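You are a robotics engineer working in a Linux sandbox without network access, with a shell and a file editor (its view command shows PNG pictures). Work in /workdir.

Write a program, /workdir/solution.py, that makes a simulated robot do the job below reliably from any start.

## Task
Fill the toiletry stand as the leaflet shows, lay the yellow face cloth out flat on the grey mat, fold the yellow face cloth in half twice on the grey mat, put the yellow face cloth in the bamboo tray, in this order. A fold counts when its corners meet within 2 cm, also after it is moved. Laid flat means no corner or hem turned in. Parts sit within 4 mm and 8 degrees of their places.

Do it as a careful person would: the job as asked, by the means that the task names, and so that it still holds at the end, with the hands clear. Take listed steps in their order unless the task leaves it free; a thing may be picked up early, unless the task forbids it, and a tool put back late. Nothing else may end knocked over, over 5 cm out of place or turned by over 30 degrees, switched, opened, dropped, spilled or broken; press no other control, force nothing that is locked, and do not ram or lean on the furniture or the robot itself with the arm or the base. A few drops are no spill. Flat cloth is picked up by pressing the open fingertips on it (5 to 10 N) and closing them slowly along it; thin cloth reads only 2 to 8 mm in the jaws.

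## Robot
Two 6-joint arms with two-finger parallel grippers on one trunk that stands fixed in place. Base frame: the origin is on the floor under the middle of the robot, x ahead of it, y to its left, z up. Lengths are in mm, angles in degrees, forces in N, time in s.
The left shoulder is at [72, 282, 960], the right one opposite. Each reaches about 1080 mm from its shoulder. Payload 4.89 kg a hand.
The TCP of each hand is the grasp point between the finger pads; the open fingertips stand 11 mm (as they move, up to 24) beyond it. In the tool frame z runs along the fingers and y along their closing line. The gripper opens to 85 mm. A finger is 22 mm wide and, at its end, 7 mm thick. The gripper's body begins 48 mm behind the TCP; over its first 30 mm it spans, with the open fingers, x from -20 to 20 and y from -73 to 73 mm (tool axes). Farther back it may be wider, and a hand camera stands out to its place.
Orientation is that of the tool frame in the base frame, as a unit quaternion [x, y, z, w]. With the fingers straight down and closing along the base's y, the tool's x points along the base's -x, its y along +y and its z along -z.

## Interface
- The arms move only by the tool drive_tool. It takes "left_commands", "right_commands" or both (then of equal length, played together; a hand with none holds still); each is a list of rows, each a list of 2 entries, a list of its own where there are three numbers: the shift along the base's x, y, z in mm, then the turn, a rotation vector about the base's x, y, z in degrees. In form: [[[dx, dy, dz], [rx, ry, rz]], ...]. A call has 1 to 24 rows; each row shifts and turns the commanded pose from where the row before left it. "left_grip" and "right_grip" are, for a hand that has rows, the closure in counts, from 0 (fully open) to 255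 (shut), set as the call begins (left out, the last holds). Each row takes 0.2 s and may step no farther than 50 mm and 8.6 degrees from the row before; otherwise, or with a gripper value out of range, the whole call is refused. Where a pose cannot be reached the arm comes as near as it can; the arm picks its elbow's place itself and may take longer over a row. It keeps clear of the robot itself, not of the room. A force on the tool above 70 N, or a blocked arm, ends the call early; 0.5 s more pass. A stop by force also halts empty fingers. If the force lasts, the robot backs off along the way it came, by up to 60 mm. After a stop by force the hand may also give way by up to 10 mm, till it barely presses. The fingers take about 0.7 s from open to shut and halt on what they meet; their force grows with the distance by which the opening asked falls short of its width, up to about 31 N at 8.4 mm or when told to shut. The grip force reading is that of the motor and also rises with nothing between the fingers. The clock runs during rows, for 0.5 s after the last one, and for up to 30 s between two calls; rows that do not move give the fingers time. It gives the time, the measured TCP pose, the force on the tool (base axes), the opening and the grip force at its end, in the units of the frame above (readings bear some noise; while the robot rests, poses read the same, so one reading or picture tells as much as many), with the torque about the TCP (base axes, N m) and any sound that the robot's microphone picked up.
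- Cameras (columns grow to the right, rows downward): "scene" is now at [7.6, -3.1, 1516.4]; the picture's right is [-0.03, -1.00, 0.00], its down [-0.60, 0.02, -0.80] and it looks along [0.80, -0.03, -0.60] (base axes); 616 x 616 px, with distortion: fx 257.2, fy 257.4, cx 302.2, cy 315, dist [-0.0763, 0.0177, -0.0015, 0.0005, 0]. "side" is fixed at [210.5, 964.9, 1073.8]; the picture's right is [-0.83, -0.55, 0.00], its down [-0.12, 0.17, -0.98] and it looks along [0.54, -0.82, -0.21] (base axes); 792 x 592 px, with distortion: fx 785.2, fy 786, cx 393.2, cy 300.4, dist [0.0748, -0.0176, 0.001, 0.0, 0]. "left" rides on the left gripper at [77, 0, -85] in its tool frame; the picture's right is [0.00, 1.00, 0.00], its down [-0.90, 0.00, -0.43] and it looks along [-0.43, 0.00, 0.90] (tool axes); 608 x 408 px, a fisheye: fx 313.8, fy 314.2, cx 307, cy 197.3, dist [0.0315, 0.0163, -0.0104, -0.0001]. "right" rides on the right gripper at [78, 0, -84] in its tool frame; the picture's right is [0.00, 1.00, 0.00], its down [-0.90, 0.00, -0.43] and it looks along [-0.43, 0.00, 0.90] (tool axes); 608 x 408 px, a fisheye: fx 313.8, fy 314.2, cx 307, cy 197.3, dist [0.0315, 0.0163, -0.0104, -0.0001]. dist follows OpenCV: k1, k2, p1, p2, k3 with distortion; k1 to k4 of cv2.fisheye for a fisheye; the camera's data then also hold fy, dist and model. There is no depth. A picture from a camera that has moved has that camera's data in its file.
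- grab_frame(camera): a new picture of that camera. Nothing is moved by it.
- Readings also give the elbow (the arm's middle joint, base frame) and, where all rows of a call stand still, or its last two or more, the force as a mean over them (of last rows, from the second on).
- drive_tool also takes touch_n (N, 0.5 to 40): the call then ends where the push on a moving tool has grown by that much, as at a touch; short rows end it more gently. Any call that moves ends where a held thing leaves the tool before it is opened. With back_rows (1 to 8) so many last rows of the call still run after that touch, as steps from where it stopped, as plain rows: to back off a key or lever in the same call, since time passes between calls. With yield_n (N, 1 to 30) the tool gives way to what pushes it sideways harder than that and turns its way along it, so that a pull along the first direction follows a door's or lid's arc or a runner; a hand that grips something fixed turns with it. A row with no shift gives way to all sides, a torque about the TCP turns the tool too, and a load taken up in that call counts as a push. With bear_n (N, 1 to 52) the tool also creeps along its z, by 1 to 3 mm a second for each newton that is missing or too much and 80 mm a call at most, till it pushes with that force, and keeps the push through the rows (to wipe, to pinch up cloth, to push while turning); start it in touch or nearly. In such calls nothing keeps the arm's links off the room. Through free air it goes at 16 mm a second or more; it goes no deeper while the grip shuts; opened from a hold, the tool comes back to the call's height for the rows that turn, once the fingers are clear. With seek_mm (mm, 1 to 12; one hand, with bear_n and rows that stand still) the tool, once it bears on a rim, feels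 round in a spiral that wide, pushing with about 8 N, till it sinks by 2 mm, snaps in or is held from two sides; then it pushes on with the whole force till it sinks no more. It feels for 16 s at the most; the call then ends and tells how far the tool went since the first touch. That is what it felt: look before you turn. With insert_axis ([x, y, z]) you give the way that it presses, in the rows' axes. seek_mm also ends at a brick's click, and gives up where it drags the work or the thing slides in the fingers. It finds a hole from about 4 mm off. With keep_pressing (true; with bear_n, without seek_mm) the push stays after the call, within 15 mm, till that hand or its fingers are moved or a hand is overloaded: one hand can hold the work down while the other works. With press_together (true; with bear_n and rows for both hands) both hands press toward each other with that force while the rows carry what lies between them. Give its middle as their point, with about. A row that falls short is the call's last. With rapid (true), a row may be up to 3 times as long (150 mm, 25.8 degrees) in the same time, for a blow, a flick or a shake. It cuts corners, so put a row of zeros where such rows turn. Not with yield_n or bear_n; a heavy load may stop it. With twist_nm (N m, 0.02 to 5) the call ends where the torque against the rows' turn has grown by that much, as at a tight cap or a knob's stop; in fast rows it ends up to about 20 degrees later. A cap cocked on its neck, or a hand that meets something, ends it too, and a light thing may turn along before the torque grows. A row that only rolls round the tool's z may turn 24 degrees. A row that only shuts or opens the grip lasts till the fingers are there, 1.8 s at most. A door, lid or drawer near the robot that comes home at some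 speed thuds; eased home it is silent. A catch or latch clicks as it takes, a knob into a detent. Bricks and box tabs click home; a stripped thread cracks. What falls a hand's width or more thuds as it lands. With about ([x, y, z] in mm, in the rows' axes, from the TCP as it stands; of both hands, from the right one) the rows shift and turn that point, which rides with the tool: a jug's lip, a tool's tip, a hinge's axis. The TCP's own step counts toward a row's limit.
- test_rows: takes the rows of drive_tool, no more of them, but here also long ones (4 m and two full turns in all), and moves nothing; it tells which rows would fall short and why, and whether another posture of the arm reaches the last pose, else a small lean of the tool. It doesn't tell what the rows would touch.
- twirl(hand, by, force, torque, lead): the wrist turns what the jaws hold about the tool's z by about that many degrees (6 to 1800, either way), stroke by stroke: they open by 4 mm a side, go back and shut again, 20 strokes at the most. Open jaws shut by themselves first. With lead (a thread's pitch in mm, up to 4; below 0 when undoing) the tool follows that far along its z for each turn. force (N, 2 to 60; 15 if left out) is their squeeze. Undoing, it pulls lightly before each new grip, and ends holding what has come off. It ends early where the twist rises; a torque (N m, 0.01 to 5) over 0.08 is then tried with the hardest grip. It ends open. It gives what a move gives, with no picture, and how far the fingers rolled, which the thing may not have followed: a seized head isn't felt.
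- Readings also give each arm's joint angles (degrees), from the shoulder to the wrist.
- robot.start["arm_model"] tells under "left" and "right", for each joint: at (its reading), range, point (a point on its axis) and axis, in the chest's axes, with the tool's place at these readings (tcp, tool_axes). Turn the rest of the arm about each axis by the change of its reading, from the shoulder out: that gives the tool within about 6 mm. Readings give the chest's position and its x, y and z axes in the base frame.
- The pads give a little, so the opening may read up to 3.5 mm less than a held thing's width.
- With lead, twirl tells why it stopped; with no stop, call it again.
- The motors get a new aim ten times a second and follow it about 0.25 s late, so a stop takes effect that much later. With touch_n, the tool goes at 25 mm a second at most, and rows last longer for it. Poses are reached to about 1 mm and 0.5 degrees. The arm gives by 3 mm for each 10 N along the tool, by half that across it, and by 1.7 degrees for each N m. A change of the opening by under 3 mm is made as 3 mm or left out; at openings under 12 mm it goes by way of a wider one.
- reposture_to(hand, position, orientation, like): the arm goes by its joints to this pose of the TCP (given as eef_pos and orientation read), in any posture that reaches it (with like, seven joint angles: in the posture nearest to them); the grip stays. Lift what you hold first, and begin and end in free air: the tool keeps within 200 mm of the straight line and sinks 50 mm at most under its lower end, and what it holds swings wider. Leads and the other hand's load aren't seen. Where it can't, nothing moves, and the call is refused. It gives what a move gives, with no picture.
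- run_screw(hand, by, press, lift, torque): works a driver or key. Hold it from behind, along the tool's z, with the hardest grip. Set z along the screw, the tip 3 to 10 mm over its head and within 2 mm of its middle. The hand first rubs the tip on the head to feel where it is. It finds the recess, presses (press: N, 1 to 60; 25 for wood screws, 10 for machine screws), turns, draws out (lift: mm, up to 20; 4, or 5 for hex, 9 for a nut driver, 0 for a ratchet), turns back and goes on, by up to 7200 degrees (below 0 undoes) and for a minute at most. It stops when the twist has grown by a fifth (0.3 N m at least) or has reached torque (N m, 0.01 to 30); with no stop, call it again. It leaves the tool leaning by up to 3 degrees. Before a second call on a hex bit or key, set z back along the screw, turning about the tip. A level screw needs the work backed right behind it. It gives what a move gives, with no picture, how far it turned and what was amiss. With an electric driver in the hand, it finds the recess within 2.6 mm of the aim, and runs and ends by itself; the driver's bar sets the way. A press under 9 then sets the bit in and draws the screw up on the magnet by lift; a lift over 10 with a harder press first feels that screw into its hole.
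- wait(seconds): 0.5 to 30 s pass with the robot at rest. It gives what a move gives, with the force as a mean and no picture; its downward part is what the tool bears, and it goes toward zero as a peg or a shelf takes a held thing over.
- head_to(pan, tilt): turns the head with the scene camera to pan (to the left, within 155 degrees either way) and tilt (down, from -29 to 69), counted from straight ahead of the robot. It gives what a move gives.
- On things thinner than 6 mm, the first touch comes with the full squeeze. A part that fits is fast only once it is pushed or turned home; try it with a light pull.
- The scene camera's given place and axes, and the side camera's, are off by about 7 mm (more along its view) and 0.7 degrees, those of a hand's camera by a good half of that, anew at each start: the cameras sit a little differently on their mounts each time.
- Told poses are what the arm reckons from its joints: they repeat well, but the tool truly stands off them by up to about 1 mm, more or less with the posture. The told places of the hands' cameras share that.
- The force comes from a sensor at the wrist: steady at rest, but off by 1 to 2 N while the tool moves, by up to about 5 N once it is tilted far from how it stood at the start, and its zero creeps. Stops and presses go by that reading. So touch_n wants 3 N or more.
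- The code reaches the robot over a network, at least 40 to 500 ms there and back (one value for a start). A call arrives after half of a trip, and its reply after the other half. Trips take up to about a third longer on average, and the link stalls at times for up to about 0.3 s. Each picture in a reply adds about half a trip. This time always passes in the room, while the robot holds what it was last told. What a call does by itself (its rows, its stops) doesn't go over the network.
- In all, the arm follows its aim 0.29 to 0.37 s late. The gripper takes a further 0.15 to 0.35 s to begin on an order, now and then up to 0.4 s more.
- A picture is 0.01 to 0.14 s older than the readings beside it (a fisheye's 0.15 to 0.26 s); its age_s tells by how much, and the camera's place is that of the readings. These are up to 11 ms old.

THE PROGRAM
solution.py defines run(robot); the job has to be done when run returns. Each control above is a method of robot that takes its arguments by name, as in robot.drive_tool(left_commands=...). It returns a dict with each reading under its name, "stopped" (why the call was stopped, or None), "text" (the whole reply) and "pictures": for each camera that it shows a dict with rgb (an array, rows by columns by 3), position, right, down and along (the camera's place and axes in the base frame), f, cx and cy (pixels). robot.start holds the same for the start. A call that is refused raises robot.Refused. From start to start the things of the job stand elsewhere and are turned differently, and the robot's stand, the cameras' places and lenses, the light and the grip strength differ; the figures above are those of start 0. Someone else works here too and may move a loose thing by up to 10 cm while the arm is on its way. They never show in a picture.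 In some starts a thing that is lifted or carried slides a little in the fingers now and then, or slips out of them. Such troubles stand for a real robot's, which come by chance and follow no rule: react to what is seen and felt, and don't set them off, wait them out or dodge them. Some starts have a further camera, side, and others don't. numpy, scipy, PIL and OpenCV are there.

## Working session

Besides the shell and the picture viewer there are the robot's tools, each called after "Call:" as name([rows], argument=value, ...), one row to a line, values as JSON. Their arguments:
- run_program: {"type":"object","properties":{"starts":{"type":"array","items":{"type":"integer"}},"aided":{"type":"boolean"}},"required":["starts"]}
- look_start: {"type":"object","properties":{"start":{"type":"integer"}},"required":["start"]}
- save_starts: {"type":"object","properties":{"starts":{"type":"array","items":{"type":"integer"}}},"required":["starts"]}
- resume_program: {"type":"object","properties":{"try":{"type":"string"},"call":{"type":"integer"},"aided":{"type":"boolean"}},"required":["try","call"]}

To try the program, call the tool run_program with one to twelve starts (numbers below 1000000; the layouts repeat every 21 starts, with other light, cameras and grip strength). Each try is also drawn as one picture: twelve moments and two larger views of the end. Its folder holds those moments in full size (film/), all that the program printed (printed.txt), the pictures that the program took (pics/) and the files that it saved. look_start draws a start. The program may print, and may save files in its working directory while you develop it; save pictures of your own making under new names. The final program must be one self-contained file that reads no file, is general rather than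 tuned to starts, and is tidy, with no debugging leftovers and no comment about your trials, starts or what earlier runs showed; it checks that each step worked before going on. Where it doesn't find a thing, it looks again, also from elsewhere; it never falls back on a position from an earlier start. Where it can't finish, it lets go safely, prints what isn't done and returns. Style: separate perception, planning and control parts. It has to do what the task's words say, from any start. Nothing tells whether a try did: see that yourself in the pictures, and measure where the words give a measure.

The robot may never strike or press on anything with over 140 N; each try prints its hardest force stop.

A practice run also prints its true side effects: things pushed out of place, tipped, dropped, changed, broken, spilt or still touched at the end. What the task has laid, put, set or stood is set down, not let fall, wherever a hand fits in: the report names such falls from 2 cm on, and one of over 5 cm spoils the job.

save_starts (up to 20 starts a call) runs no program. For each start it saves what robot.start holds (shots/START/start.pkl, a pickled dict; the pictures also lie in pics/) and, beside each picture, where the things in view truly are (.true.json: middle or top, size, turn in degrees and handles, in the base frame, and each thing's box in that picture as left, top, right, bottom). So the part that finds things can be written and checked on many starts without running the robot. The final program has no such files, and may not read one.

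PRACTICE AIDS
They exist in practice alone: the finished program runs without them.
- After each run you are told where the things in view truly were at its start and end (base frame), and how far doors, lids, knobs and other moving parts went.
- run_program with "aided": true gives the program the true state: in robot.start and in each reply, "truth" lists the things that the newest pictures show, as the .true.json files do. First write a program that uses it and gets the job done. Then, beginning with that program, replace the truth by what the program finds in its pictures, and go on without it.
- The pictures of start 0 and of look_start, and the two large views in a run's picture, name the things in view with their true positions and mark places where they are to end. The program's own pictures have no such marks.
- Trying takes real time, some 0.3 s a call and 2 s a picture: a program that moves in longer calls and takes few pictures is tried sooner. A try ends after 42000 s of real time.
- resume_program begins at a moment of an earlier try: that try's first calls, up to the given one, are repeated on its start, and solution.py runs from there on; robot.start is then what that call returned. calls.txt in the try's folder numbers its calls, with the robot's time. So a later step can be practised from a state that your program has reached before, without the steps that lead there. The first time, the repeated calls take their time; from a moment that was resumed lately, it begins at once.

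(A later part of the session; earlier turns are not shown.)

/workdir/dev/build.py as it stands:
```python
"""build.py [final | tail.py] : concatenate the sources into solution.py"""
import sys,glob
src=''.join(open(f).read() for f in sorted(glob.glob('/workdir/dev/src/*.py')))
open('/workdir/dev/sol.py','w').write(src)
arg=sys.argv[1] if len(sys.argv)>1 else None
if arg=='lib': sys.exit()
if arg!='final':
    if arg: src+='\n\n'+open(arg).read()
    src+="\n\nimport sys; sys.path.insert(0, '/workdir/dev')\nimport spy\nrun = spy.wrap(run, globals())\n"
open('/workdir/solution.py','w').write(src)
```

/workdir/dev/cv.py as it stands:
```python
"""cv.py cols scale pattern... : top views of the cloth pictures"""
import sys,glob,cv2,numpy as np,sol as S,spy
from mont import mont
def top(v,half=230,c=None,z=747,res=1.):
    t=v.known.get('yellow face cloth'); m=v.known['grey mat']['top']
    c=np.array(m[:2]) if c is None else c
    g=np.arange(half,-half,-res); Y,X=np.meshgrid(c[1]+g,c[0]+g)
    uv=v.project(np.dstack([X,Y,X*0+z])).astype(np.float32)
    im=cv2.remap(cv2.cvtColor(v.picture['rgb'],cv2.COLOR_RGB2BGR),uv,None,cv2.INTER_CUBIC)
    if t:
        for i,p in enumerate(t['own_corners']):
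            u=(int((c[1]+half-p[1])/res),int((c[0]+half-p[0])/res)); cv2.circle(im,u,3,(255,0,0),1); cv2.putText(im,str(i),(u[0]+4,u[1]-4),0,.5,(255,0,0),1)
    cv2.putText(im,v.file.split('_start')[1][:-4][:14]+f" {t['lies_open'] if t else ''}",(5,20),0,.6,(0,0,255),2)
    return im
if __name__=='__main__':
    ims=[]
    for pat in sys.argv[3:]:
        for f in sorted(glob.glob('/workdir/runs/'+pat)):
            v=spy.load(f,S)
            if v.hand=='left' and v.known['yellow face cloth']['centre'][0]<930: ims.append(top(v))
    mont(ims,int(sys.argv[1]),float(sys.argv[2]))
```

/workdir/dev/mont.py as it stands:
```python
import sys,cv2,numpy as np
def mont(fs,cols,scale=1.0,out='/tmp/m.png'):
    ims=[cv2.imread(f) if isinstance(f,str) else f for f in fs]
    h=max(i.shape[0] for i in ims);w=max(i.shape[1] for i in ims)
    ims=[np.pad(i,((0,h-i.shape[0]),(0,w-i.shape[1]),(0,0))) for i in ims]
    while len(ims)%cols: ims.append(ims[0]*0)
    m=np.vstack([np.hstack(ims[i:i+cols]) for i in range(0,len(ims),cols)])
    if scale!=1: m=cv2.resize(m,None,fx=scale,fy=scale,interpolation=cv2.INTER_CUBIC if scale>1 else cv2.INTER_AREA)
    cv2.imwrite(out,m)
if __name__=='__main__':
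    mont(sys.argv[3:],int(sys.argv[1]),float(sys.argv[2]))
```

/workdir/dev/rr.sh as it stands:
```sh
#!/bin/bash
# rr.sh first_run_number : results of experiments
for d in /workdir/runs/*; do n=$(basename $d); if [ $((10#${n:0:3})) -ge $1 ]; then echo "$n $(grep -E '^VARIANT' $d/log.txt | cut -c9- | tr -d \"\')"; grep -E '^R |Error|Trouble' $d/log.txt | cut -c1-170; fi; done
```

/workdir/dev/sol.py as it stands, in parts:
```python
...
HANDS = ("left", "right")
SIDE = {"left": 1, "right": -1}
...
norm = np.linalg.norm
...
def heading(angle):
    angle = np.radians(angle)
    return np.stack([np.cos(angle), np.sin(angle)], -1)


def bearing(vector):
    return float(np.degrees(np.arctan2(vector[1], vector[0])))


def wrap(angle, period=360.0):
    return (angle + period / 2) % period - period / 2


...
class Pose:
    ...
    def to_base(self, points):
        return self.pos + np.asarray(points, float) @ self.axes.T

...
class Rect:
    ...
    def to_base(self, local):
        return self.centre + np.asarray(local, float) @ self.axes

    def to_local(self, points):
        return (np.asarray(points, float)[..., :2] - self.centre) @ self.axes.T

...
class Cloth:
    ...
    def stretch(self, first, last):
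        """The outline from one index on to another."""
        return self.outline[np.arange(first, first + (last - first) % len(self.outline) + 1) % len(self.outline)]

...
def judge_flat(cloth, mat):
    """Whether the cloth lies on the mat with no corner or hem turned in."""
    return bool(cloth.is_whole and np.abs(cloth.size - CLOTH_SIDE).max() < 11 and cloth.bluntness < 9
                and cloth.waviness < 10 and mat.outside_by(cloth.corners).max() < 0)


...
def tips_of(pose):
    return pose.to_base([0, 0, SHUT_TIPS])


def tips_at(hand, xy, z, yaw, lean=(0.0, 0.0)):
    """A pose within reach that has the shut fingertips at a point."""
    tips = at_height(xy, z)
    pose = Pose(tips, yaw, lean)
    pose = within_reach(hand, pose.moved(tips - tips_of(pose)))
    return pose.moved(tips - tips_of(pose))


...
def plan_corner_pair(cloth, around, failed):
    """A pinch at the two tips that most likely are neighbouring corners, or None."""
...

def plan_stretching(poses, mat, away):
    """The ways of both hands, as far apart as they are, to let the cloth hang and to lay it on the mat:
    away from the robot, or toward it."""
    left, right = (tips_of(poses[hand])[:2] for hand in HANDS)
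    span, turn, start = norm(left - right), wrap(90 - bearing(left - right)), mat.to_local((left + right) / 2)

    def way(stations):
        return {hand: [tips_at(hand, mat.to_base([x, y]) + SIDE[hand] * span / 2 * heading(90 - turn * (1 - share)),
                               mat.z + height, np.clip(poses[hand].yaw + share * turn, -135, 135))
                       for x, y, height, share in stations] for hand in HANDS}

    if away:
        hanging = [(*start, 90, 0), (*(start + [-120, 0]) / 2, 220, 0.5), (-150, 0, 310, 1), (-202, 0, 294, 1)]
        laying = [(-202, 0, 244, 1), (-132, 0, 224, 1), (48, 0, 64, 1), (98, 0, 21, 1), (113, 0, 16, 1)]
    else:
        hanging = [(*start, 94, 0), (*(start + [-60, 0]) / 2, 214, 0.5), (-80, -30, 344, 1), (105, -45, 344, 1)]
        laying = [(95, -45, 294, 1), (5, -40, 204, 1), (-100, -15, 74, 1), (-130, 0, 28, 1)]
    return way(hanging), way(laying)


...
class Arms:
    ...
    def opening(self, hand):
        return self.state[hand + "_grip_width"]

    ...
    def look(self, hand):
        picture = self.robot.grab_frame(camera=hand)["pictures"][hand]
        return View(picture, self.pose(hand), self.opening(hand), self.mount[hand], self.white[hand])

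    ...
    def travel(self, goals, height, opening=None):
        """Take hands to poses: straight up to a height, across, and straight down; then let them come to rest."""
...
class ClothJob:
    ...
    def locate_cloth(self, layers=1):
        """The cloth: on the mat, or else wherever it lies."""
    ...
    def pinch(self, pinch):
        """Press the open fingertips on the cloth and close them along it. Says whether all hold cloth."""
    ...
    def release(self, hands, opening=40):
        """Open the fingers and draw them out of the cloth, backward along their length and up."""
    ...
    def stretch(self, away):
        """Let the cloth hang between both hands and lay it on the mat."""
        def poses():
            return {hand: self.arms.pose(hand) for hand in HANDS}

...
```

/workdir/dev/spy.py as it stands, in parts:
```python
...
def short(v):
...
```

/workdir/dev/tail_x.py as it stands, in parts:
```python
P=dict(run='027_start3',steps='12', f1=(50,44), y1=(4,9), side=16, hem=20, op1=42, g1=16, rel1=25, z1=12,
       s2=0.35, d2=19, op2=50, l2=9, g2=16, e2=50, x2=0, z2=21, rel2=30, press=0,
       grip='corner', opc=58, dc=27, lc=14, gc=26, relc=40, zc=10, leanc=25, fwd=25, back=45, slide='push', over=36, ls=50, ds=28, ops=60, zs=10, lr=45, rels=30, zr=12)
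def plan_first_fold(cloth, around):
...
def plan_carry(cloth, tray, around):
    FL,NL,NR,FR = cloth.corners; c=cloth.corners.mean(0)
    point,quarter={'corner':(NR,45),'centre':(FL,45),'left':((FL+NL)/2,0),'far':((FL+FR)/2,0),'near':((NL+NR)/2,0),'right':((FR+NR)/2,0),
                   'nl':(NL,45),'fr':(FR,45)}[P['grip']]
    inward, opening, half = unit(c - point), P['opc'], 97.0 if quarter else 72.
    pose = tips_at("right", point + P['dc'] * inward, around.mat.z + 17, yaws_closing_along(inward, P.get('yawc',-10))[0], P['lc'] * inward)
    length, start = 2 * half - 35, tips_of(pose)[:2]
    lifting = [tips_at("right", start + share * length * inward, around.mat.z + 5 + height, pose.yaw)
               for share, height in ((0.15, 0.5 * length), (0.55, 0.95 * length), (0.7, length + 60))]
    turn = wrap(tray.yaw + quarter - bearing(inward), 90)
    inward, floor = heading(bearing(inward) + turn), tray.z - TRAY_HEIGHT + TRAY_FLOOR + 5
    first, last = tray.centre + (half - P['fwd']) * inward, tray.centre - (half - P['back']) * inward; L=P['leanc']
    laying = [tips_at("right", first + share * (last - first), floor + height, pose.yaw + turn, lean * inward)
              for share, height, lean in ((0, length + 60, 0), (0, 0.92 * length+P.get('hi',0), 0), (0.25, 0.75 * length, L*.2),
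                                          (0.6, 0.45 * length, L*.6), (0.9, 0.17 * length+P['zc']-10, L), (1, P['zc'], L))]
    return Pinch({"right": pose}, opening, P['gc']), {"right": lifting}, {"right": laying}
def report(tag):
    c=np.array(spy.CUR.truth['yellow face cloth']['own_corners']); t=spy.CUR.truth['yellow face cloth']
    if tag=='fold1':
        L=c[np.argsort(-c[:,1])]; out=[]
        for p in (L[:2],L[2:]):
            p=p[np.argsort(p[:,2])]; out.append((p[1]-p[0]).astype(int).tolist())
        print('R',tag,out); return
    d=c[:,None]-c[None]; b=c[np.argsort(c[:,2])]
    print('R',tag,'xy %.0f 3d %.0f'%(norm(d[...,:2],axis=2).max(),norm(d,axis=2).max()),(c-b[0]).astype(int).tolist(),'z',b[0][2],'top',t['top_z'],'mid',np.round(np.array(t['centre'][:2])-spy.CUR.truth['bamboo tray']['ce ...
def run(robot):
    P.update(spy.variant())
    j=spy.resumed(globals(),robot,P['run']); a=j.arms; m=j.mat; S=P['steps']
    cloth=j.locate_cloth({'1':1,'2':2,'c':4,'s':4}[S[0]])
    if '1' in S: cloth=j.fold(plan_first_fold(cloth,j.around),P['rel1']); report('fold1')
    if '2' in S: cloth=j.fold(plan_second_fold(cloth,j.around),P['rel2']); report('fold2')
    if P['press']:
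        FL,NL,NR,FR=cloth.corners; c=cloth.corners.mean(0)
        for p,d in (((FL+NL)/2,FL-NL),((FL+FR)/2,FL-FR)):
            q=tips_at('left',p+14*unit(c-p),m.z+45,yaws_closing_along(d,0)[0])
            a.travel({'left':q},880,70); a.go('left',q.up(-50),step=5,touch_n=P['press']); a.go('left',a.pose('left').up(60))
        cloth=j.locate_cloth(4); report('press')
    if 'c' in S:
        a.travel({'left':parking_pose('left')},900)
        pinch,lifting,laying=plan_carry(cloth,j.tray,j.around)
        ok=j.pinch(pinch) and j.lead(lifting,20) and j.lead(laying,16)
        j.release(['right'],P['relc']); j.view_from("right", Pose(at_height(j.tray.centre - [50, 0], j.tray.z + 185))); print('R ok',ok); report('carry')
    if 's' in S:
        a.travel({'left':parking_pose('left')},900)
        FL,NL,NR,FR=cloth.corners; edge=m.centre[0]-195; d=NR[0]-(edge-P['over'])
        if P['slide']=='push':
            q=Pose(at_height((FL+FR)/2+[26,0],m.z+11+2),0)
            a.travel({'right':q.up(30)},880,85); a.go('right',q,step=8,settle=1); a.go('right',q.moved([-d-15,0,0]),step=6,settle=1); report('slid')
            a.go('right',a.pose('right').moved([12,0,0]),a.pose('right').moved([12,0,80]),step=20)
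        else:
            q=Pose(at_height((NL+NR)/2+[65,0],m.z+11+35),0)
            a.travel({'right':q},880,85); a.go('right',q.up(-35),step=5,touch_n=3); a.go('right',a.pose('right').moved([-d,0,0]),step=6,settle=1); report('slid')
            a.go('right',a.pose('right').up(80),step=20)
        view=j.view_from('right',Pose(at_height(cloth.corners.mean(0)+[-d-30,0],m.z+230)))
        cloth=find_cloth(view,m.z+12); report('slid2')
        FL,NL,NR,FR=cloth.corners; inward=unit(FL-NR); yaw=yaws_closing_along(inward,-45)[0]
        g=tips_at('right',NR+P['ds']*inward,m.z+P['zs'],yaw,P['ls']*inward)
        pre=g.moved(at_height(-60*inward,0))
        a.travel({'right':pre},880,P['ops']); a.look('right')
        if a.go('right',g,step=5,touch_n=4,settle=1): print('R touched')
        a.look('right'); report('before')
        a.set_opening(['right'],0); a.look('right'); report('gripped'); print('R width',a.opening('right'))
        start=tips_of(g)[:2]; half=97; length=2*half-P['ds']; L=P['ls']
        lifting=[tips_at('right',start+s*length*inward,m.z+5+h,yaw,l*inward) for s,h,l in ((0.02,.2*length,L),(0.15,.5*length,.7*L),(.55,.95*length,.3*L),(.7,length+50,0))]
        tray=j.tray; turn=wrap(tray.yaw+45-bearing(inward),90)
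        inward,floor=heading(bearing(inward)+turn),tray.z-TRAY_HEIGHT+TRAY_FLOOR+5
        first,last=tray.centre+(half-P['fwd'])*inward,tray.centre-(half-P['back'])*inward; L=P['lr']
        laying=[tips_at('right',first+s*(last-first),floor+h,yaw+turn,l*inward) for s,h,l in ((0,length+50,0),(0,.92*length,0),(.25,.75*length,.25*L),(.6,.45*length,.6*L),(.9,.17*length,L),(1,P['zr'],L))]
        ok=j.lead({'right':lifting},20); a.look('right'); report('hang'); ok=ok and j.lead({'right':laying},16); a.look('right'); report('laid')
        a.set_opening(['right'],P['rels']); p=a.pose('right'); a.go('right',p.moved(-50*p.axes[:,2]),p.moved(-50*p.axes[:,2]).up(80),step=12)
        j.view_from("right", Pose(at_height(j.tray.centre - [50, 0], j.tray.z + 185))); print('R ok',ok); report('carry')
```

View /tmp/m.png

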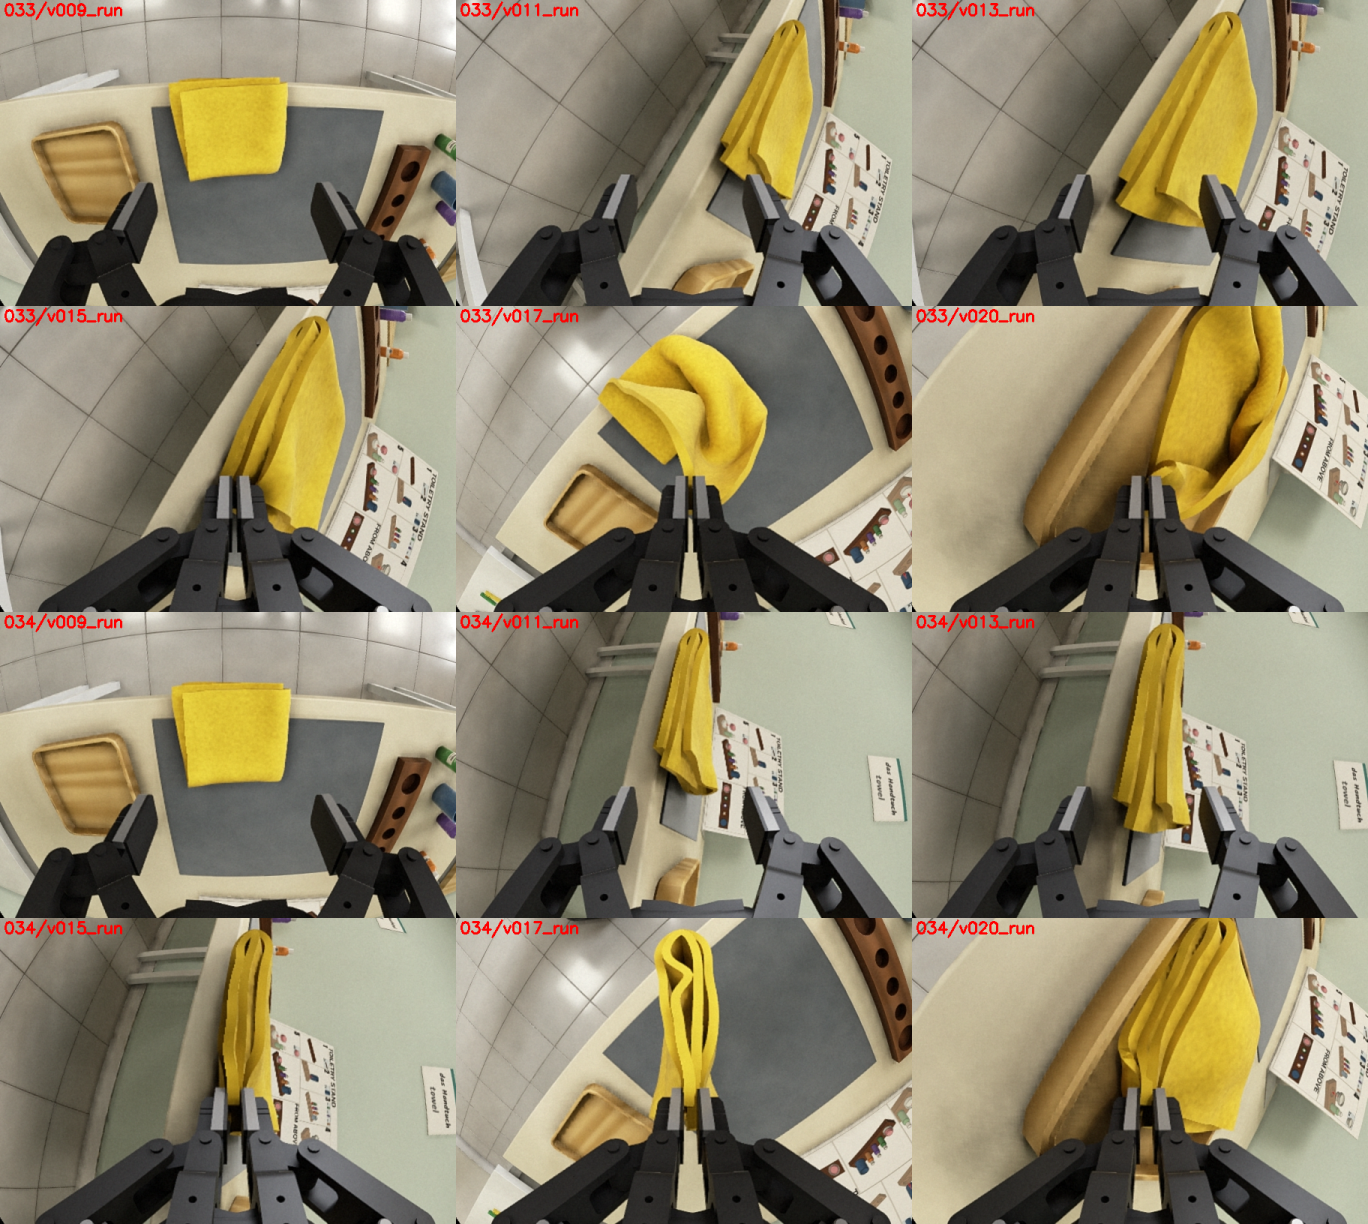

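```bash
cd /workdir/dev; python3 - <<'EOF'
s=open('tail_x.py').read()
s=s.replace("slide='push', over=36, ls=50, ds=28, ops=60, zs=10, lr=45, rels=30, zr=12)","slide='drag', over=55, ls=50, lh=50, ds=40, ops=60, zs=8, lr=40, rels=22, zr=14)")
s=s.replace("((0.02,.2*length,L),(0.15,.5*length,.7*L),(.55,.95*length,.3*L),(.7,length+50,0))]","((0.02,.2*length,L),(0.15,.5*length,.7*L+.3*H),(.55,.95*length,.3*L+.7*H),(.7,length+50,H))]")
s=s.replace("length=2*half-P['ds']; L=P['ls']","length=2*half-P['ds']+10; L=P['ls']; H=P['lh']")
s=s.replace("((0,length+50,0),(0,.92*length,0),(.25,.75*length,.25*L),(.6,.45*length,.6*L),(.9,.17*length,L),(1,P['zr'],L))]","((0,length+50,H),(0,.92*length,H),(.25,.75*length,H),(.6,.45*length,H),(.9,.2*length,min(H,L+10)),(1,P['zr'],L))]")
s=s.replace("a.travel({'right':pre},880,P['ops']); a.look('right')","a.travel({'right':pre},880,P['ops'])").replace("touch_n=4,settle=1): print('R touched')\n        a.look('right'); report('before')","touch_n=6,settle=1): print('R touched')").replace(" report('slid')\n","\n")
s=s.replace("a.look('right'); report('hang');","").replace("a.look('right'); report('gripped'); print('R width',a.opening('right'))","report('gripped w%.1f depth %s'%(a.opening('right'),((tips_of(g)[:2]-np.array(spy.CUR.truth['yellow face cloth']['own_corners'])[:,:2])@inward).round()))")
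open('tail_x.py','w').write(s)
EOF
python3 build.py tail_x.py; cat > queue.txt <<'EOF'
steps='s',back=42
steps='s',ls=35,lh=35,lr=35,back=42,zs=6
steps='s',ls=75,lh=75,back=42
EOF
```

```text
(no output)
```

Call:
resume_program(try="027_start3", call=104, aided=true)

```text
start 3: the program ran to its end; ended at 335 s after 20 calls; force stops 0; side effects: none; picture: runs/035_start3/film.png
truly, at the start (base frame, mm): toiletry stand middle [830.0, 259.0, 751.0], turned -92.0 degrees; footed soap dish middle [657.0, 424.0, 756.0], turned 131.0 degrees; shampoo bottle middle [660.0, 340.0, 782.0], turned -54.0 degrees; shower gel bottle middle [830.0, 439.0, 782.0], turned 71.0 degrees; lotion bottle middle [957.0, 442.0, 782.0], turned 173.0 degrees; tooth mug middle [756.0, 391.0, 777.0], turned -58.0 degrees; round guest soap middle [765.0, 519.0, 750.0], turned -3.0 degrees; yellow face cloth middle [962.0, -360.0, 758.0], its own corners [[1036.0, -285.0, 743.0], [993.0, -421.0, 745.0], [951.0, -462.0, 743.0], [859.0, -260.0, 748.0]], 36% lying open; grey mat top [785.0, 0.0, 743.0], turned -90.0 degrees; bamboo tray top [733.0, -317.0, 746.0], turned -84.0 degrees; bamboo tray middle [733.0, -317.0, 753.0], turned -84.0 degrees
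truly, at the end (base frame, mm): toiletry stand middle [830.0, 259.0, 751.0], turned -92.0 degrees; footed soap dish middle [657.0, 424.0, 756.0], turned 131.0 degrees; shampoo bottle middle [660.0, 340.0, 782.0], turned -54.0 degrees; shower gel bottle middle [830.0, 439.0, 782.0], turned 71.0 degrees; lotion bottle middle [957.0, 442.0, 782.0], turned 173.0 degrees; tooth mug middle [756.0, 391.0, 777.0], turned -58.0 degrees; round guest soap middle [765.0, 519.0, 750.0], turned -3.0 degrees; yellow face cloth middle [730.0, -319.0, 758.0], its own corners [[670.0, -385.0, 775.0], [669.0, -401.0, 757.0], [666.0, -392.0, 753.0], [673.0, -386.0, 749.0]], 28% lying open; grey mat top [785.0, 0.0, 743.0], turned -90.0 degrees; bamboo tray top [733.0, -317.0, 746.0], turned -84.0 degrees; bamboo tray middle [733.0, -317.0, 753.0], turned -84.0 degrees
```

Call:
resume_program(try="027_start3", call=104, aided=true)

```text
start 3: the program ran to its end; ended at 335 s after 20 calls; force stops 0; side effects: none; picture: runs/036_start3/film.png
truly, at the start (base frame, mm): toiletry stand middle [830.0, 259.0, 751.0], turned -92.0 degrees; footed soap dish middle [657.0, 424.0, 756.0], turned 131.0 degrees; shampoo bottle middle [660.0, 340.0, 782.0], turned -54.0 degrees; shower gel bottle middle [830.0, 439.0, 782.0], turned 71.0 degrees; lotion bottle middle [957.0, 442.0, 782.0], turned 173.0 degrees; tooth mug middle [756.0, 391.0, 777.0], turned -58.0 degrees; round guest soap middle [765.0, 519.0, 750.0], turned -3.0 degrees; yellow face cloth middle [962.0, -360.0, 758.0], its own corners [[1036.0, -285.0, 743.0], [993.0, -421.0, 745.0], [951.0, -462.0, 743.0], [859.0, -260.0, 748.0]], 36% lying open; grey mat top [785.0, 0.0, 743.0], turned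 -90.0 degrees; bamboo tray top [733.0, -317.0, 746.0], turned -84.0 degrees; bamboo tray middle [733.0, -317.0, 753.0], turned -84.0 degrees
truly, at the end (base frame, mm): toiletry stand middle [830.0, 259.0, 751.0], turned -92.0 degrees; footed soap dish middle [657.0, 424.0, 756.0], turned 131.0 degrees; shampoo bottle middle [660.0, 340.0, 782.0], turned -54.0 degrees; shower gel bottle middle [830.0, 439.0, 782.0], turned 71.0 degrees; lotion bottle middle [957.0, 442.0, 782.0], turned 173.0 degrees; tooth mug middle [756.0, 391.0, 777.0], turned -58.0 degrees; round guest soap middle [765.0, 519.0, 750.0], turned -3.0 degrees; yellow face cloth middle [719.0, -331.0, 758.0], its own corners [[658.0, -398.0, 770.0], [659.0, -411.0, 756.0], [661.0, -406.0, 751.0], [664.0, -395.0, 749.0]], 28% lying open; grey mat top [785.0, 0.0, 743.0], turned -90.0 degrees; bamboo tray top [733.0, -317.0, 746.0], turned -84.0 degrees; bamboo tray middle [733.0, -317.0, 753.0], turned -84.0 degrees
```

Call:
resume_program(try="027_start3", call=104, aided=true)

```text
start 3: the program ran to its end; ended at 335 s after 20 calls; force stops 0; side effects: none; picture: runs/037_start3/film.png
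truly, at the start (base frame, mm): toiletry stand middle [830.0, 259.0, 751.0], turned -92.0 degrees; footed soap dish middle [657.0, 424.0, 756.0], turned 131.0 degrees; shampoo bottle middle [660.0, 340.0, 782.0], turned -54.0 degrees; shower gel bottle middle [830.0, 439.0, 782.0], turned 71.0 degrees; lotion bottle middle [957.0, 442.0, 782.0], turned 173.0 degrees; tooth mug middle [756.0, 391.0, 777.0], turned -58.0 degrees; round guest soap middle [765.0, 519.0, 750.0], turned -3.0 degrees; yellow face cloth middle [962.0, -360.0, 758.0], its own corners [[1036.0, -285.0, 743.0], [993.0, -421.0, 745.0], [951.0, -462.0, 743.0], [859.0, -260.0, 748.0]], 36% lying open; grey mat top [785.0, 0.0, 743.0], turned -90.0 degrees; bamboo tray top [733.0, -317.0, 746.0], turned -84.0 degrees; bamboo tray middle [733.0, -317.0, 753.0], turned -84.0 degrees
truly, at the end (base frame, mm): toiletry stand middle [830.0, 259.0, 751.0], turned -92.0 degrees; footed soap dish middle [657.0, 424.0, 756.0], turned 131.0 degrees; shampoo bottle middle [660.0, 340.0, 782.0], turned -54.0 degrees; shower gel bottle middle [830.0, 439.0, 782.0], turned 71.0 degrees; lotion bottle middle [957.0, 442.0, 782.0], turned 173.0 degrees; tooth mug middle [756.0, 391.0, 777.0], turned -58.0 degrees; round guest soap middle [765.0, 519.0, 750.0], turned -3.0 degrees; yellow face cloth middle [712.0, -343.0, 759.0], its own corners [[656.0, -404.0, 782.0], [653.0, -421.0, 779.0], [649.0, -415.0, 773.0], [654.0, -409.0, 758.0]], 27% lying open; grey mat top [785.0, 0.0, 743.0], turned -90.0 degrees; bamboo tray top [733.0, -317.0, 746.0], turned -84.0 degrees; bamboo tray middle [733.0, -317.0, 753.0], turned -84.0 degrees
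```

```bash
cd /workdir/dev; ./rr.sh 35; grep -E "STOP" ../runs/03[567]*/log.txt | cut -c1-220
```

```text
035_start3 {steps: s, back: 42}
R slid2 xy 16 3d 28 [[-4, 1, 28], [-5, -15, 12], [-7, -2, 6], [0, 0, 0]] z 727.0 top 782.0 mid 
R gripped w9.2 depth [19.  8.  6.  2.] xy 18 3d 32 [[-13, -12, 27], [1, -10, 9], [-6, 0, 7], [0, 0, 0]] z 745.0 top 783.0 mid 
R laid xy 13 3d 33 [[-10, -9, 30], [2, -9, 11], [-5, 0, 8], [0, 0, 0]] z 760.0 top 790.0 mid 
R ok True
R carry xy 16 3d 26 [[-3, 1, 26], [-4, -15, 8], [-7, -6, 4], [0, 0, 0]] z 749.0 top 776.0 mid [-3. -2.]
036_start3 {steps: s, ls: 35, lh: 35, lr: 35, back: 42, zs: 6}
R slid2 xy 17 3d 29 [[-5, 2, 28], [-6, -15, 11], [-8, -2, 6], [0, 0, 0]] z 728.0 top 782.0 mid 
R gripped w8.9 depth [13.  3.  2.  8.] xy 19 3d 46 [[-16, 8, 42], [-1, 8, 17], [-9, 17, 16], [0, 0, 0]] z 732.0 top 784.0 mid 
R laid xy 15 3d 42 [[-11, 5, 40], [3, 6, 15], [-5, 14, 14], [0, 0, 0]] z 749.0 top 789.0 mid 
R ok True
R carry xy 17 3d 22 [[-6, -3, 21], [-5, -16, 7], [-3, -11, 2], [0, 0, 0]] z 749.0 top 775.0 mid [-14. -14.]
037_start3 {steps: s, ls: 75, lh: 75, back: 42}
R slid2 xy 16 3d 28 [[-4, 1, 28], [-6, -15, 11], [-7, -2, 6], [0, 0, 0]] z 727.0 top 782.0 mid 
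R gripped w10.6 depth [22. 37. 29.  8.] xy 30 3d 34 [[-10, -11, 11], [-15, -26, 15], [-17, -14, 7], [0, 0, 0]] z 749.0 top 785.0 mid 
R laid xy 16 3d 31 [[-4, -3, 16], [-6, -15, 27], [-13, -9, 19], [0, 0, 0]] z 770.0 top 797.0 mid 
R ok True
R carry xy 17 3d 25 [[2, 5, 24], [-1, -12, 21], [-5, -6, 15], [0, 0, 0]] z 758.0 top 782.0 mid [-21. -26.]
../runs/035_start3/log.txt:[5] run t=290 R[711.3 -65.9 770.3] y0 l[0 0] F[0 0 2] w85.1 g0 touch_n=3 STOP row 6 (right hand): touch
../runs/036_start3/log.txt:[5] run t=290 R[711.3 -66.2 770.3] y0 l[0 0] F[-1  0  2] w85.1 g0 touch_n=3 STOP row 7 (right hand): touch
../runs/037_start3/log.txt:[5] run t=290 R[711.3 -65.9 770.3] y0 l[0 0] F[0 0 2] w85.1 g0 touch_n=3 STOP row 6 (right hand): touch
```

```bash
cd /workdir/dev; cat > queue.txt <<'EOF'
steps='12'
steps='12',s2=0.6
steps='12',s2=0.5,op2=70,d2=29,g2=20,e2=58,l2=6,side=30
EOF
```

```text
(no output)
```

Call:
resume_program(try="027_start3", call=80, aided=true)

```text
start 3: the program ran to its end; ended at 273 s after 25 calls; force stops 0; side effects: none; picture: runs/038_start3/film.png
truly, at the start (base frame, mm): toiletry stand middle [830.0, 259.0, 751.0], turned -92.0 degrees; footed soap dish middle [657.0, 424.0, 756.0], turned 131.0 degrees; shampoo bottle middle [660.0, 340.0, 782.0], turned -54.0 degrees; shower gel bottle middle [830.0, 439.0, 782.0], turned 71.0 degrees; lotion bottle middle [957.0, 442.0, 782.0], turned 173.0 degrees; tooth mug middle [756.0, 391.0, 777.0], turned -58.0 degrees; round guest soap middle [765.0, 519.0, 750.0], turned -3.0 degrees; yellow face cloth middle [962.0, -360.0, 758.0], its own corners [[1036.0, -285.0, 743.0], [993.0, -421.0, 745.0], [951.0, -462.0, 743.0], [859.0, -260.0, 748.0]], 36% lying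 open; grey mat top [785.0, 0.0, 743.0], turned -90.0 degrees; bamboo tray top [733.0, -317.0, 746.0], turned -84.0 degrees; bamboo tray middle [733.0, -317.0, 753.0], turned -84.0 degrees
truly, at the end (base frame, mm): toiletry stand middle [830.0, 259.0, 751.0], turned -92.0 degrees; footed soap dish middle [657.0, 424.0, 756.0], turned 131.0 degrees; shampoo bottle middle [660.0, 340.0, 782.0], turned -54.0 degrees; shower gel bottle middle [830.0, 439.0, 782.0], turned 71.0 degrees; lotion bottle middle [957.0, 442.0, 782.0], turned 173.0 degrees; tooth mug middle [756.0, 391.0, 777.0], turned -58.0 degrees; round guest soap middle [765.0, 519.0, 750.0], turned -3.0 degrees; yellow face cloth middle [721.0, -64.0, 755.0], its own corners [[654.0, -124.0, 768.0], [654.0, -139.0, 756.0], [651.0, -128.0, 751.0], [653.0, -127.0, 746.0]], 28% lying open; grey mat top [785.0, 0.0, 743.0], turned -90.0 degrees; bamboo tray top [733.0, -317.0, 746.0], turned -84.0 degrees; bamboo tray middle [733.0, -317.0, 753.0], turned -84.0 degrees
```

Call:
resume_program(try="027_start3", call=80, aided=true)

```text
start 3: the program ran to its end; ended at 279 s after 26 calls; force stops 0; side effects: none; picture: runs/039_start3/film.png
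truly, at the start (base frame, mm): toiletry stand middle [830.0, 259.0, 751.0], turned -92.0 degrees; footed soap dish middle [657.0, 424.0, 756.0], turned 131.0 degrees; shampoo bottle middle [660.0, 340.0, 782.0], turned -54.0 degrees; shower gel bottle middle [830.0, 439.0, 782.0], turned 71.0 degrees; lotion bottle middle [957.0, 442.0, 782.0], turned 173.0 degrees; tooth mug middle [756.0, 391.0, 777.0], turned -58.0 degrees; round guest soap middle [765.0, 519.0, 750.0], turned -3.0 degrees; yellow face cloth middle [962.0, -360.0, 758.0], its own corners [[1036.0, -285.0, 743.0], [993.0, -421.0, 745.0], [951.0, -462.0, 743.0], [859.0, -260.0, 748.0]], 36% lying open; grey mat top [785.0, 0.0, 743.0], turned -90.0 degrees; bamboo tray top [733.0, -317.0, 746.0], turned -84.0 degrees; bamboo tray middle [733.0, -317.0, 753.0], turned -84.0 degrees
truly, at the end (base frame, mm): toiletry stand middle [830.0, 259.0, 751.0], turned -92.0 degrees; footed soap dish middle [657.0, 424.0, 756.0], turned 131.0 degrees; shampoo bottle middle [660.0, 340.0, 782.0], turned -54.0 degrees; shower gel bottle middle [830.0, 439.0, 782.0], turned 71.0 degrees; lotion bottle middle [957.0, 442.0, 782.0], turned 173.0 degrees; tooth mug middle [756.0, 391.0, 777.0], turned -58.0 degrees; round guest soap middle [765.0, 519.0, 750.0], turned -3.0 degrees; yellow face cloth middle [724.0, -64.0, 755.0], its own corners [[656.0, -120.0, 769.0], [663.0, -137.0, 755.0], [658.0, -133.0, 751.0], [657.0, -130.0, 746.0]], 28% lying open; grey mat top [785.0, 0.0, 743.0], turned -90.0 degrees; bamboo tray top [733.0, -317.0, 746.0], turned -84.0 degrees; bamboo tray middle [733.0, -317.0, 753.0], turned -84.0 degrees
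```

Call:
resume_program(try="027_start3", call=80, aided=true)

```text
start 3: the program ran to its end; ended at 279 s after 26 calls; force stops 0; side effects: none; picture: runs/040_start3/film.png
truly, at the start (base frame, mm): toiletry stand middle [830.0, 259.0, 751.0], turned -92.0 degrees; footed soap dish middle [657.0, 424.0, 756.0], turned 131.0 degrees; shampoo bottle middle [660.0, 340.0, 782.0], turned -54.0 degrees; shower gel bottle middle [830.0, 439.0, 782.0], turned 71.0 degrees; lotion bottle middle [957.0, 442.0, 782.0], turned 173.0 degrees; tooth mug middle [756.0, 391.0, 777.0], turned -58.0 degrees; round guest soap middle [765.0, 519.0, 750.0], turned -3.0 degrees; yellow face cloth middle [962.0, -360.0, 758.0], its own corners [[1036.0, -285.0, 743.0], [993.0, -421.0, 745.0], [951.0, -462.0, 743.0], [859.0, -260.0, 748.0]], 36% lying open; grey mat top [785.0, 0.0, 743.0], turned -90.0 degrees; bamboo tray top [733.0, -317.0, 746.0], turned -84.0 degrees; bamboo tray middle [733.0, -317.0, 753.0], turned -84.0 degrees
truly, at the end (base frame, mm): toiletry stand middle [830.0, 259.0, 751.0], turned -92.0 degrees; footed soap dish middle [657.0, 424.0, 756.0], turned 131.0 degrees; shampoo bottle middle [660.0, 340.0, 782.0], turned -54.0 degrees; shower gel bottle middle [830.0, 439.0, 782.0], turned 71.0 degrees; lotion bottle middle [957.0, 442.0, 782.0], turned 173.0 degrees; tooth mug middle [756.0, 391.0, 777.0], turned -58.0 degrees; round guest soap middle [765.0, 519.0, 750.0], turned -3.0 degrees; yellow face cloth middle [723.0, -66.0, 756.0], its own corners [[654.0, -134.0, 761.0], [658.0, -150.0, 749.0], [658.0, -122.0, 751.0], [657.0, -122.0, 746.0]], 29% lying open; grey mat top [785.0, 0.0, 743.0], turned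 -90.0 degrees; bamboo tray top [733.0, -317.0, 746.0], turned -84.0 degrees; bamboo tray middle [733.0, -317.0, 753.0], turned -84.0 degrees
```

```bash
cd /workdir/dev; ./rr.sh 38
```

```text
038_start3 {steps: 12}
R fold1 [[1, -4, 17], [-2, -3, 7]]
R fold2 xy 15 3d 22 [[1, 3, 22], [1, -12, 10], [-2, -1, 5], [0, 0, 0]] z 746.0 top 779.0 mid 
039_start3 {steps: 12, s2: 0.6}
R fold1 [[0, -7, 16], [0, -4, 8]]
R fold2 xy 18 3d 25 [[-1, 10, 23], [6, -7, 9], [1, -3, 5], [0, 0, 0]] z 746.0 top 778.0 mid 
040_start3 {steps: 12, s2: 0.5, op2: 70, d2: 29, g2: 20, e2: 58, l2: 6, side: 30}
R fold1 [[-1, -6, 14], [0, -4, 7]]
R fold2 xy 28 3d 28 [[-3, -12, 15], [1, -28, 3], [1, 0, 5], [0, 0, 0]] z 746.0 top 774.0 mid 
```

```bash
cd /workdir/dev; python3 - <<'EOF'
s=open('tail_x.py').read()
s=s.replace("'c':4,'s':4}","'c':4,'s':4,'f':1}")
s=s.replace("    if '1' in S: cloth=","""    if 'f' in S:
        j.pinch(plan_corner_pair(cloth,j.around,[])) and j.stretch(away=False); j.release(HANDS,P.get('relf',25)); cloth=j.locate_cloth(); print('R flat',judge_flat(cloth,m),spy.short(cloth)[:40],np.array(spy.CUR.truth['yellow face cloth']['own_corners']).astype(int).tolist(),spy.CUR.truth['yellow face cloth']['lies_open'])
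    if '1' in S: cloth=""")
s=s.replace("def report(tag):",'''def plan_stretching(poses, mat, away):
    left, right = (tips_of(poses[hand])[:2] for hand in HANDS)
    span, turn, start = norm(left - right), wrap(90 - bearing(left - right)), mat.to_local((left + right) / 2)
    def way(stations):
        return {hand: [tips_at(hand, mat.to_base([x, y]) + SIDE[hand] * span / 2 * heading(90 - turn * (1 - share)),
                               mat.z + height, np.clip(poses[hand].yaw + share * turn, -135, 135),(lean,0))
                       for x, y, height, share, lean in stations] for hand in HANDS}
    hanging = [(*start, 90, 0,0), (*(start + [20, 0]) / 2, 220, 0.5,0), (60, 0, 310, 1,0), (170, 0, 294, 1,0)]
    laying = [(170, 0, 244, 1,0), (120, 0, 224, 1,10), (-40, 0, 74, 1,30), (-85, 0, 30, 1,30), (-100, 0, 13, 1,30)]
    return way(hanging), way(laying)
def report(tag):''')
open('tail_x.py','w').write(s)
EOF
python3 build.py tail_x.py; cat > queue.txt <<'EOF'
steps='f12'
EOF
```

```text
(no output)
```

Call:
resume_program(try="027_start3", call=66, aided=true)

```text
start 3: the program ran to its end; ended at 281 s after 40 calls; force stops 0; side effects: none; picture: runs/041_start3/film.png
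truly, at the start (base frame, mm): toiletry stand middle [830.0, 259.0, 751.0], turned -92.0 degrees; footed soap dish middle [657.0, 424.0, 756.0], turned 131.0 degrees; shampoo bottle middle [660.0, 340.0, 782.0], turned -54.0 degrees; shower gel bottle middle [830.0, 439.0, 782.0], turned 71.0 degrees; lotion bottle middle [957.0, 442.0, 782.0], turned 173.0 degrees; tooth mug middle [756.0, 391.0, 777.0], turned -58.0 degrees; round guest soap middle [765.0, 519.0, 750.0], turned -3.0 degrees; yellow face cloth middle [962.0, -360.0, 758.0], its own corners [[1036.0, -285.0, 743.0], [993.0, -421.0, 745.0], [951.0, -462.0, 743.0], [859.0, -260.0, 748.0]], 36% lying open; grey mat top [785.0, 0.0, 743.0], turned -90.0 degrees; bamboo tray top [733.0, -317.0, 746.0], turned -84.0 degrees; bamboo tray middle [733.0, -317.0, 753.0], turned -84.0 degrees
truly, at the end (base frame, mm): toiletry stand middle [830.0, 259.0, 751.0], turned -92.0 degrees; footed soap dish middle [657.0, 424.0, 756.0], turned 131.0 degrees; shampoo bottle middle [660.0, 340.0, 782.0], turned -54.0 degrees; shower gel bottle middle [830.0, 439.0, 782.0], turned 71.0 degrees; lotion bottle middle [957.0, 442.0, 782.0], turned 173.0 degrees; tooth mug middle [756.0, 391.0, 777.0], turned -58.0 degrees; round guest soap middle [765.0, 519.0, 750.0], turned -3.0 degrees; yellow face cloth middle [723.0, -66.0, 756.0], its own corners [[658.0, -140.0, 755.0], [657.0, -126.0, 769.0], [654.0, -127.0, 746.0], [650.0, -131.0, 753.0]], 27% lying open; grey mat top [785.0, 0.0, 743.0], turned -90.0 degrees; bamboo tray top [733.0, -317.0, 746.0], turned -84.0 degrees; bamboo tray middle [733.0, -317.0, 753.0], turned -84.0 degrees
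```

```bash
cd /workdir/dev; ./rr.sh 41; python3 cv.py 4 0.8 '041*/v*.pkl'
```

```text
041_start3 {steps: f12}
R flat True Cloth([288.4 285.1] b4.0 w6.7 whole=True [[936, 144, 747], [649, 142, 752], [648, -143, 747], [934, -144, 750]] 1.0
R fold1 [[-4, -7, 8], [-3, -6, 14]]
R fold2 xy 14 3d 23 [[4, -13, 9], [3, 1, 23], [0, 0, 0], [-4, -4, 7]] z 746.0 top 782.0 mid 
```

View /tmp/m.png

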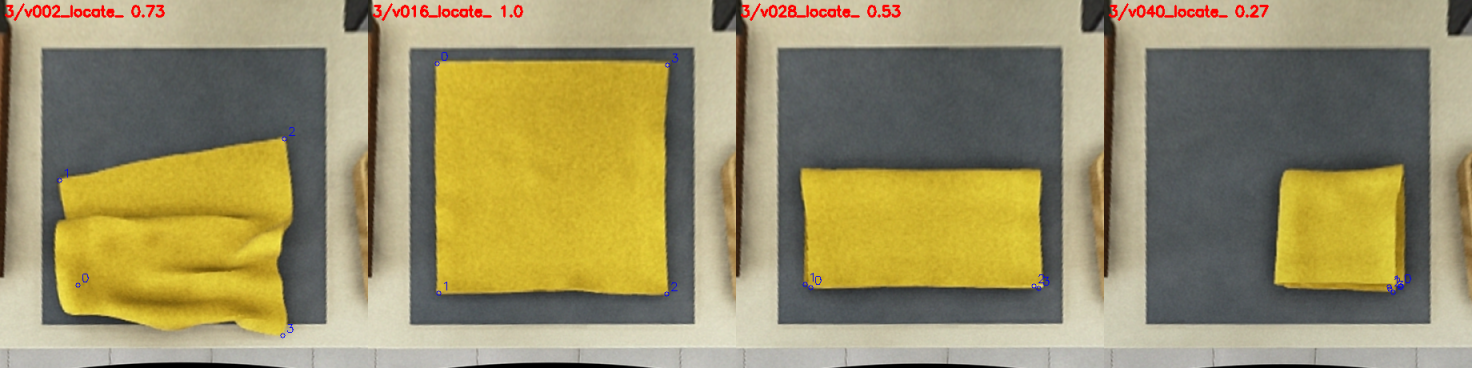

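```bash
cd /workdir/dev; sed -i 's/around.mat.z + 17, yaws_closing_along(inward, P.get/around.mat.z + P.get("zp",17), yaws_closing_along(inward, P.get/; s/length, start = 2 \* half - 35, tips_of/length, start = 2 * half - P.get("cut",35), tips_of/' tail_x.py; sed -i "s/        ok=j.pinch(pinch) and j.lead(lifting,20) and j.lead(laying,16)/        ok=j.pinch(pinch); report('pinched w%.1f'%a.opening('right')); ok=ok and j.lead(lifting,20) and j.lead(laying,16)/" tail_x.py; python3 build.py tail_x.py; cat > queue.txt <<'EOF'
steps='c',opc=85,dc=60,lc=0,gc=36,zp=14,cut=85,back=62,leanc=0,relc=70,zc=8,yawc=-45
steps='c',opc=70,dc=52,lc=0,gc=30,zp=18,cut=70,back=55,leanc=0,relc=60,zc=8,yawc=-45
EOF
```

```text
(no output)
```

Call:
resume_program(try="027_start3", call=104, aided=true)

```text
start 3: the program ran to its end; ended at 325 s after 18 calls; force stops 0; side effects: none; picture: runs/042_start3/film.png
truly, at the start (base frame, mm): toiletry stand middle [830.0, 259.0, 751.0], turned -92.0 degrees; footed soap dish middle [657.0, 424.0, 756.0], turned 131.0 degrees; shampoo bottle middle [660.0, 340.0, 782.0], turned -54.0 degrees; shower gel bottle middle [830.0, 439.0, 782.0], turned 71.0 degrees; lotion bottle middle [957.0, 442.0, 782.0], turned 173.0 degrees; tooth mug middle [756.0, 391.0, 777.0], turned -58.0 degrees; round guest soap middle [765.0, 519.0, 750.0], turned -3.0 degrees; yellow face cloth middle [962.0, -360.0, 758.0], its own corners [[1036.0, -285.0, 743.0], [993.0, -421.0, 745.0], [951.0, -462.0, 743.0], [859.0, -260.0, 748.0]], 36% lying open; grey mat top [785.0, 0.0, 743.0], turned -90.0 degrees; bamboo tray top [733.0, -317.0, 746.0], turned -84.0 degrees; bamboo tray middle [733.0, -317.0, 753.0], turned -84.0 degrees
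truly, at the end (base frame, mm): toiletry stand middle [830.0, 259.0, 751.0], turned -92.0 degrees; footed soap dish middle [657.0, 424.0, 756.0], turned 131.0 degrees; shampoo bottle middle [660.0, 340.0, 782.0], turned -54.0 degrees; shower gel bottle middle [830.0, 439.0, 782.0], turned 71.0 degrees; lotion bottle middle [957.0, 442.0, 782.0], turned 173.0 degrees; tooth mug middle [756.0, 391.0, 777.0], turned -58.0 degrees; round guest soap middle [765.0, 519.0, 750.0], turned -3.0 degrees; yellow face cloth middle [738.0, -311.0, 760.0], its own corners [[683.0, -367.0, 767.0], [676.0, -383.0, 749.0], [695.0, -347.0, 749.0], [711.0, -337.0, 749.0]], 27% lying open; grey mat top [785.0, 0.0, 743.0], turned -90.0 degrees; bamboo tray top [733.0, -317.0, 746.0], turned -84.0 degrees; bamboo tray middle [733.0, -317.0, 753.0], turned -84.0 degrees
```

Call:
resume_program(try="027_start3", call=104, aided=true)

```text
start 3: the program ran to its end; ended at 324 s after 18 calls; force stops 0; side effects: none; picture: runs/043_start3/film.png
truly, at the start (base frame, mm): toiletry stand middle [830.0, 259.0, 751.0], turned -92.0 degrees; footed soap dish middle [657.0, 424.0, 756.0], turned 131.0 degrees; shampoo bottle middle [660.0, 340.0, 782.0], turned -54.0 degrees; shower gel bottle middle [830.0, 439.0, 782.0], turned 71.0 degrees; lotion bottle middle [957.0, 442.0, 782.0], turned 173.0 degrees; tooth mug middle [756.0, 391.0, 777.0], turned -58.0 degrees; round guest soap middle [765.0, 519.0, 750.0], turned -3.0 degrees; yellow face cloth middle [962.0, -360.0, 758.0], its own corners [[1036.0, -285.0, 743.0], [993.0, -421.0, 745.0], [951.0, -462.0, 743.0], [859.0, -260.0, 748.0]], 36% lying open; grey mat top [785.0, 0.0, 743.0], turned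 -90.0 degrees; bamboo tray top [733.0, -317.0, 746.0], turned -84.0 degrees; bamboo tray middle [733.0, -317.0, 753.0], turned -84.0 degrees
truly, at the end (base frame, mm): toiletry stand middle [830.0, 259.0, 751.0], turned -92.0 degrees; footed soap dish middle [657.0, 424.0, 756.0], turned 131.0 degrees; shampoo bottle middle [660.0, 340.0, 782.0], turned -54.0 degrees; shower gel bottle middle [830.0, 439.0, 782.0], turned 71.0 degrees; lotion bottle middle [957.0, 442.0, 782.0], turned 173.0 degrees; tooth mug middle [756.0, 391.0, 777.0], turned -58.0 degrees; round guest soap middle [765.0, 519.0, 750.0], turned -3.0 degrees; yellow face cloth middle [742.0, -307.0, 759.0], its own corners [[686.0, -372.0, 762.0], [678.0, -384.0, 754.0], [680.0, -374.0, 749.0], [710.0, -340.0, 748.0]], 28% lying open; grey mat top [785.0, 0.0, 743.0], turned -90.0 degrees; bamboo tray top [733.0, -317.0, 746.0], turned -84.0 degrees; bamboo tray middle [733.0, -317.0, 753.0], turned -84.0 degrees
```

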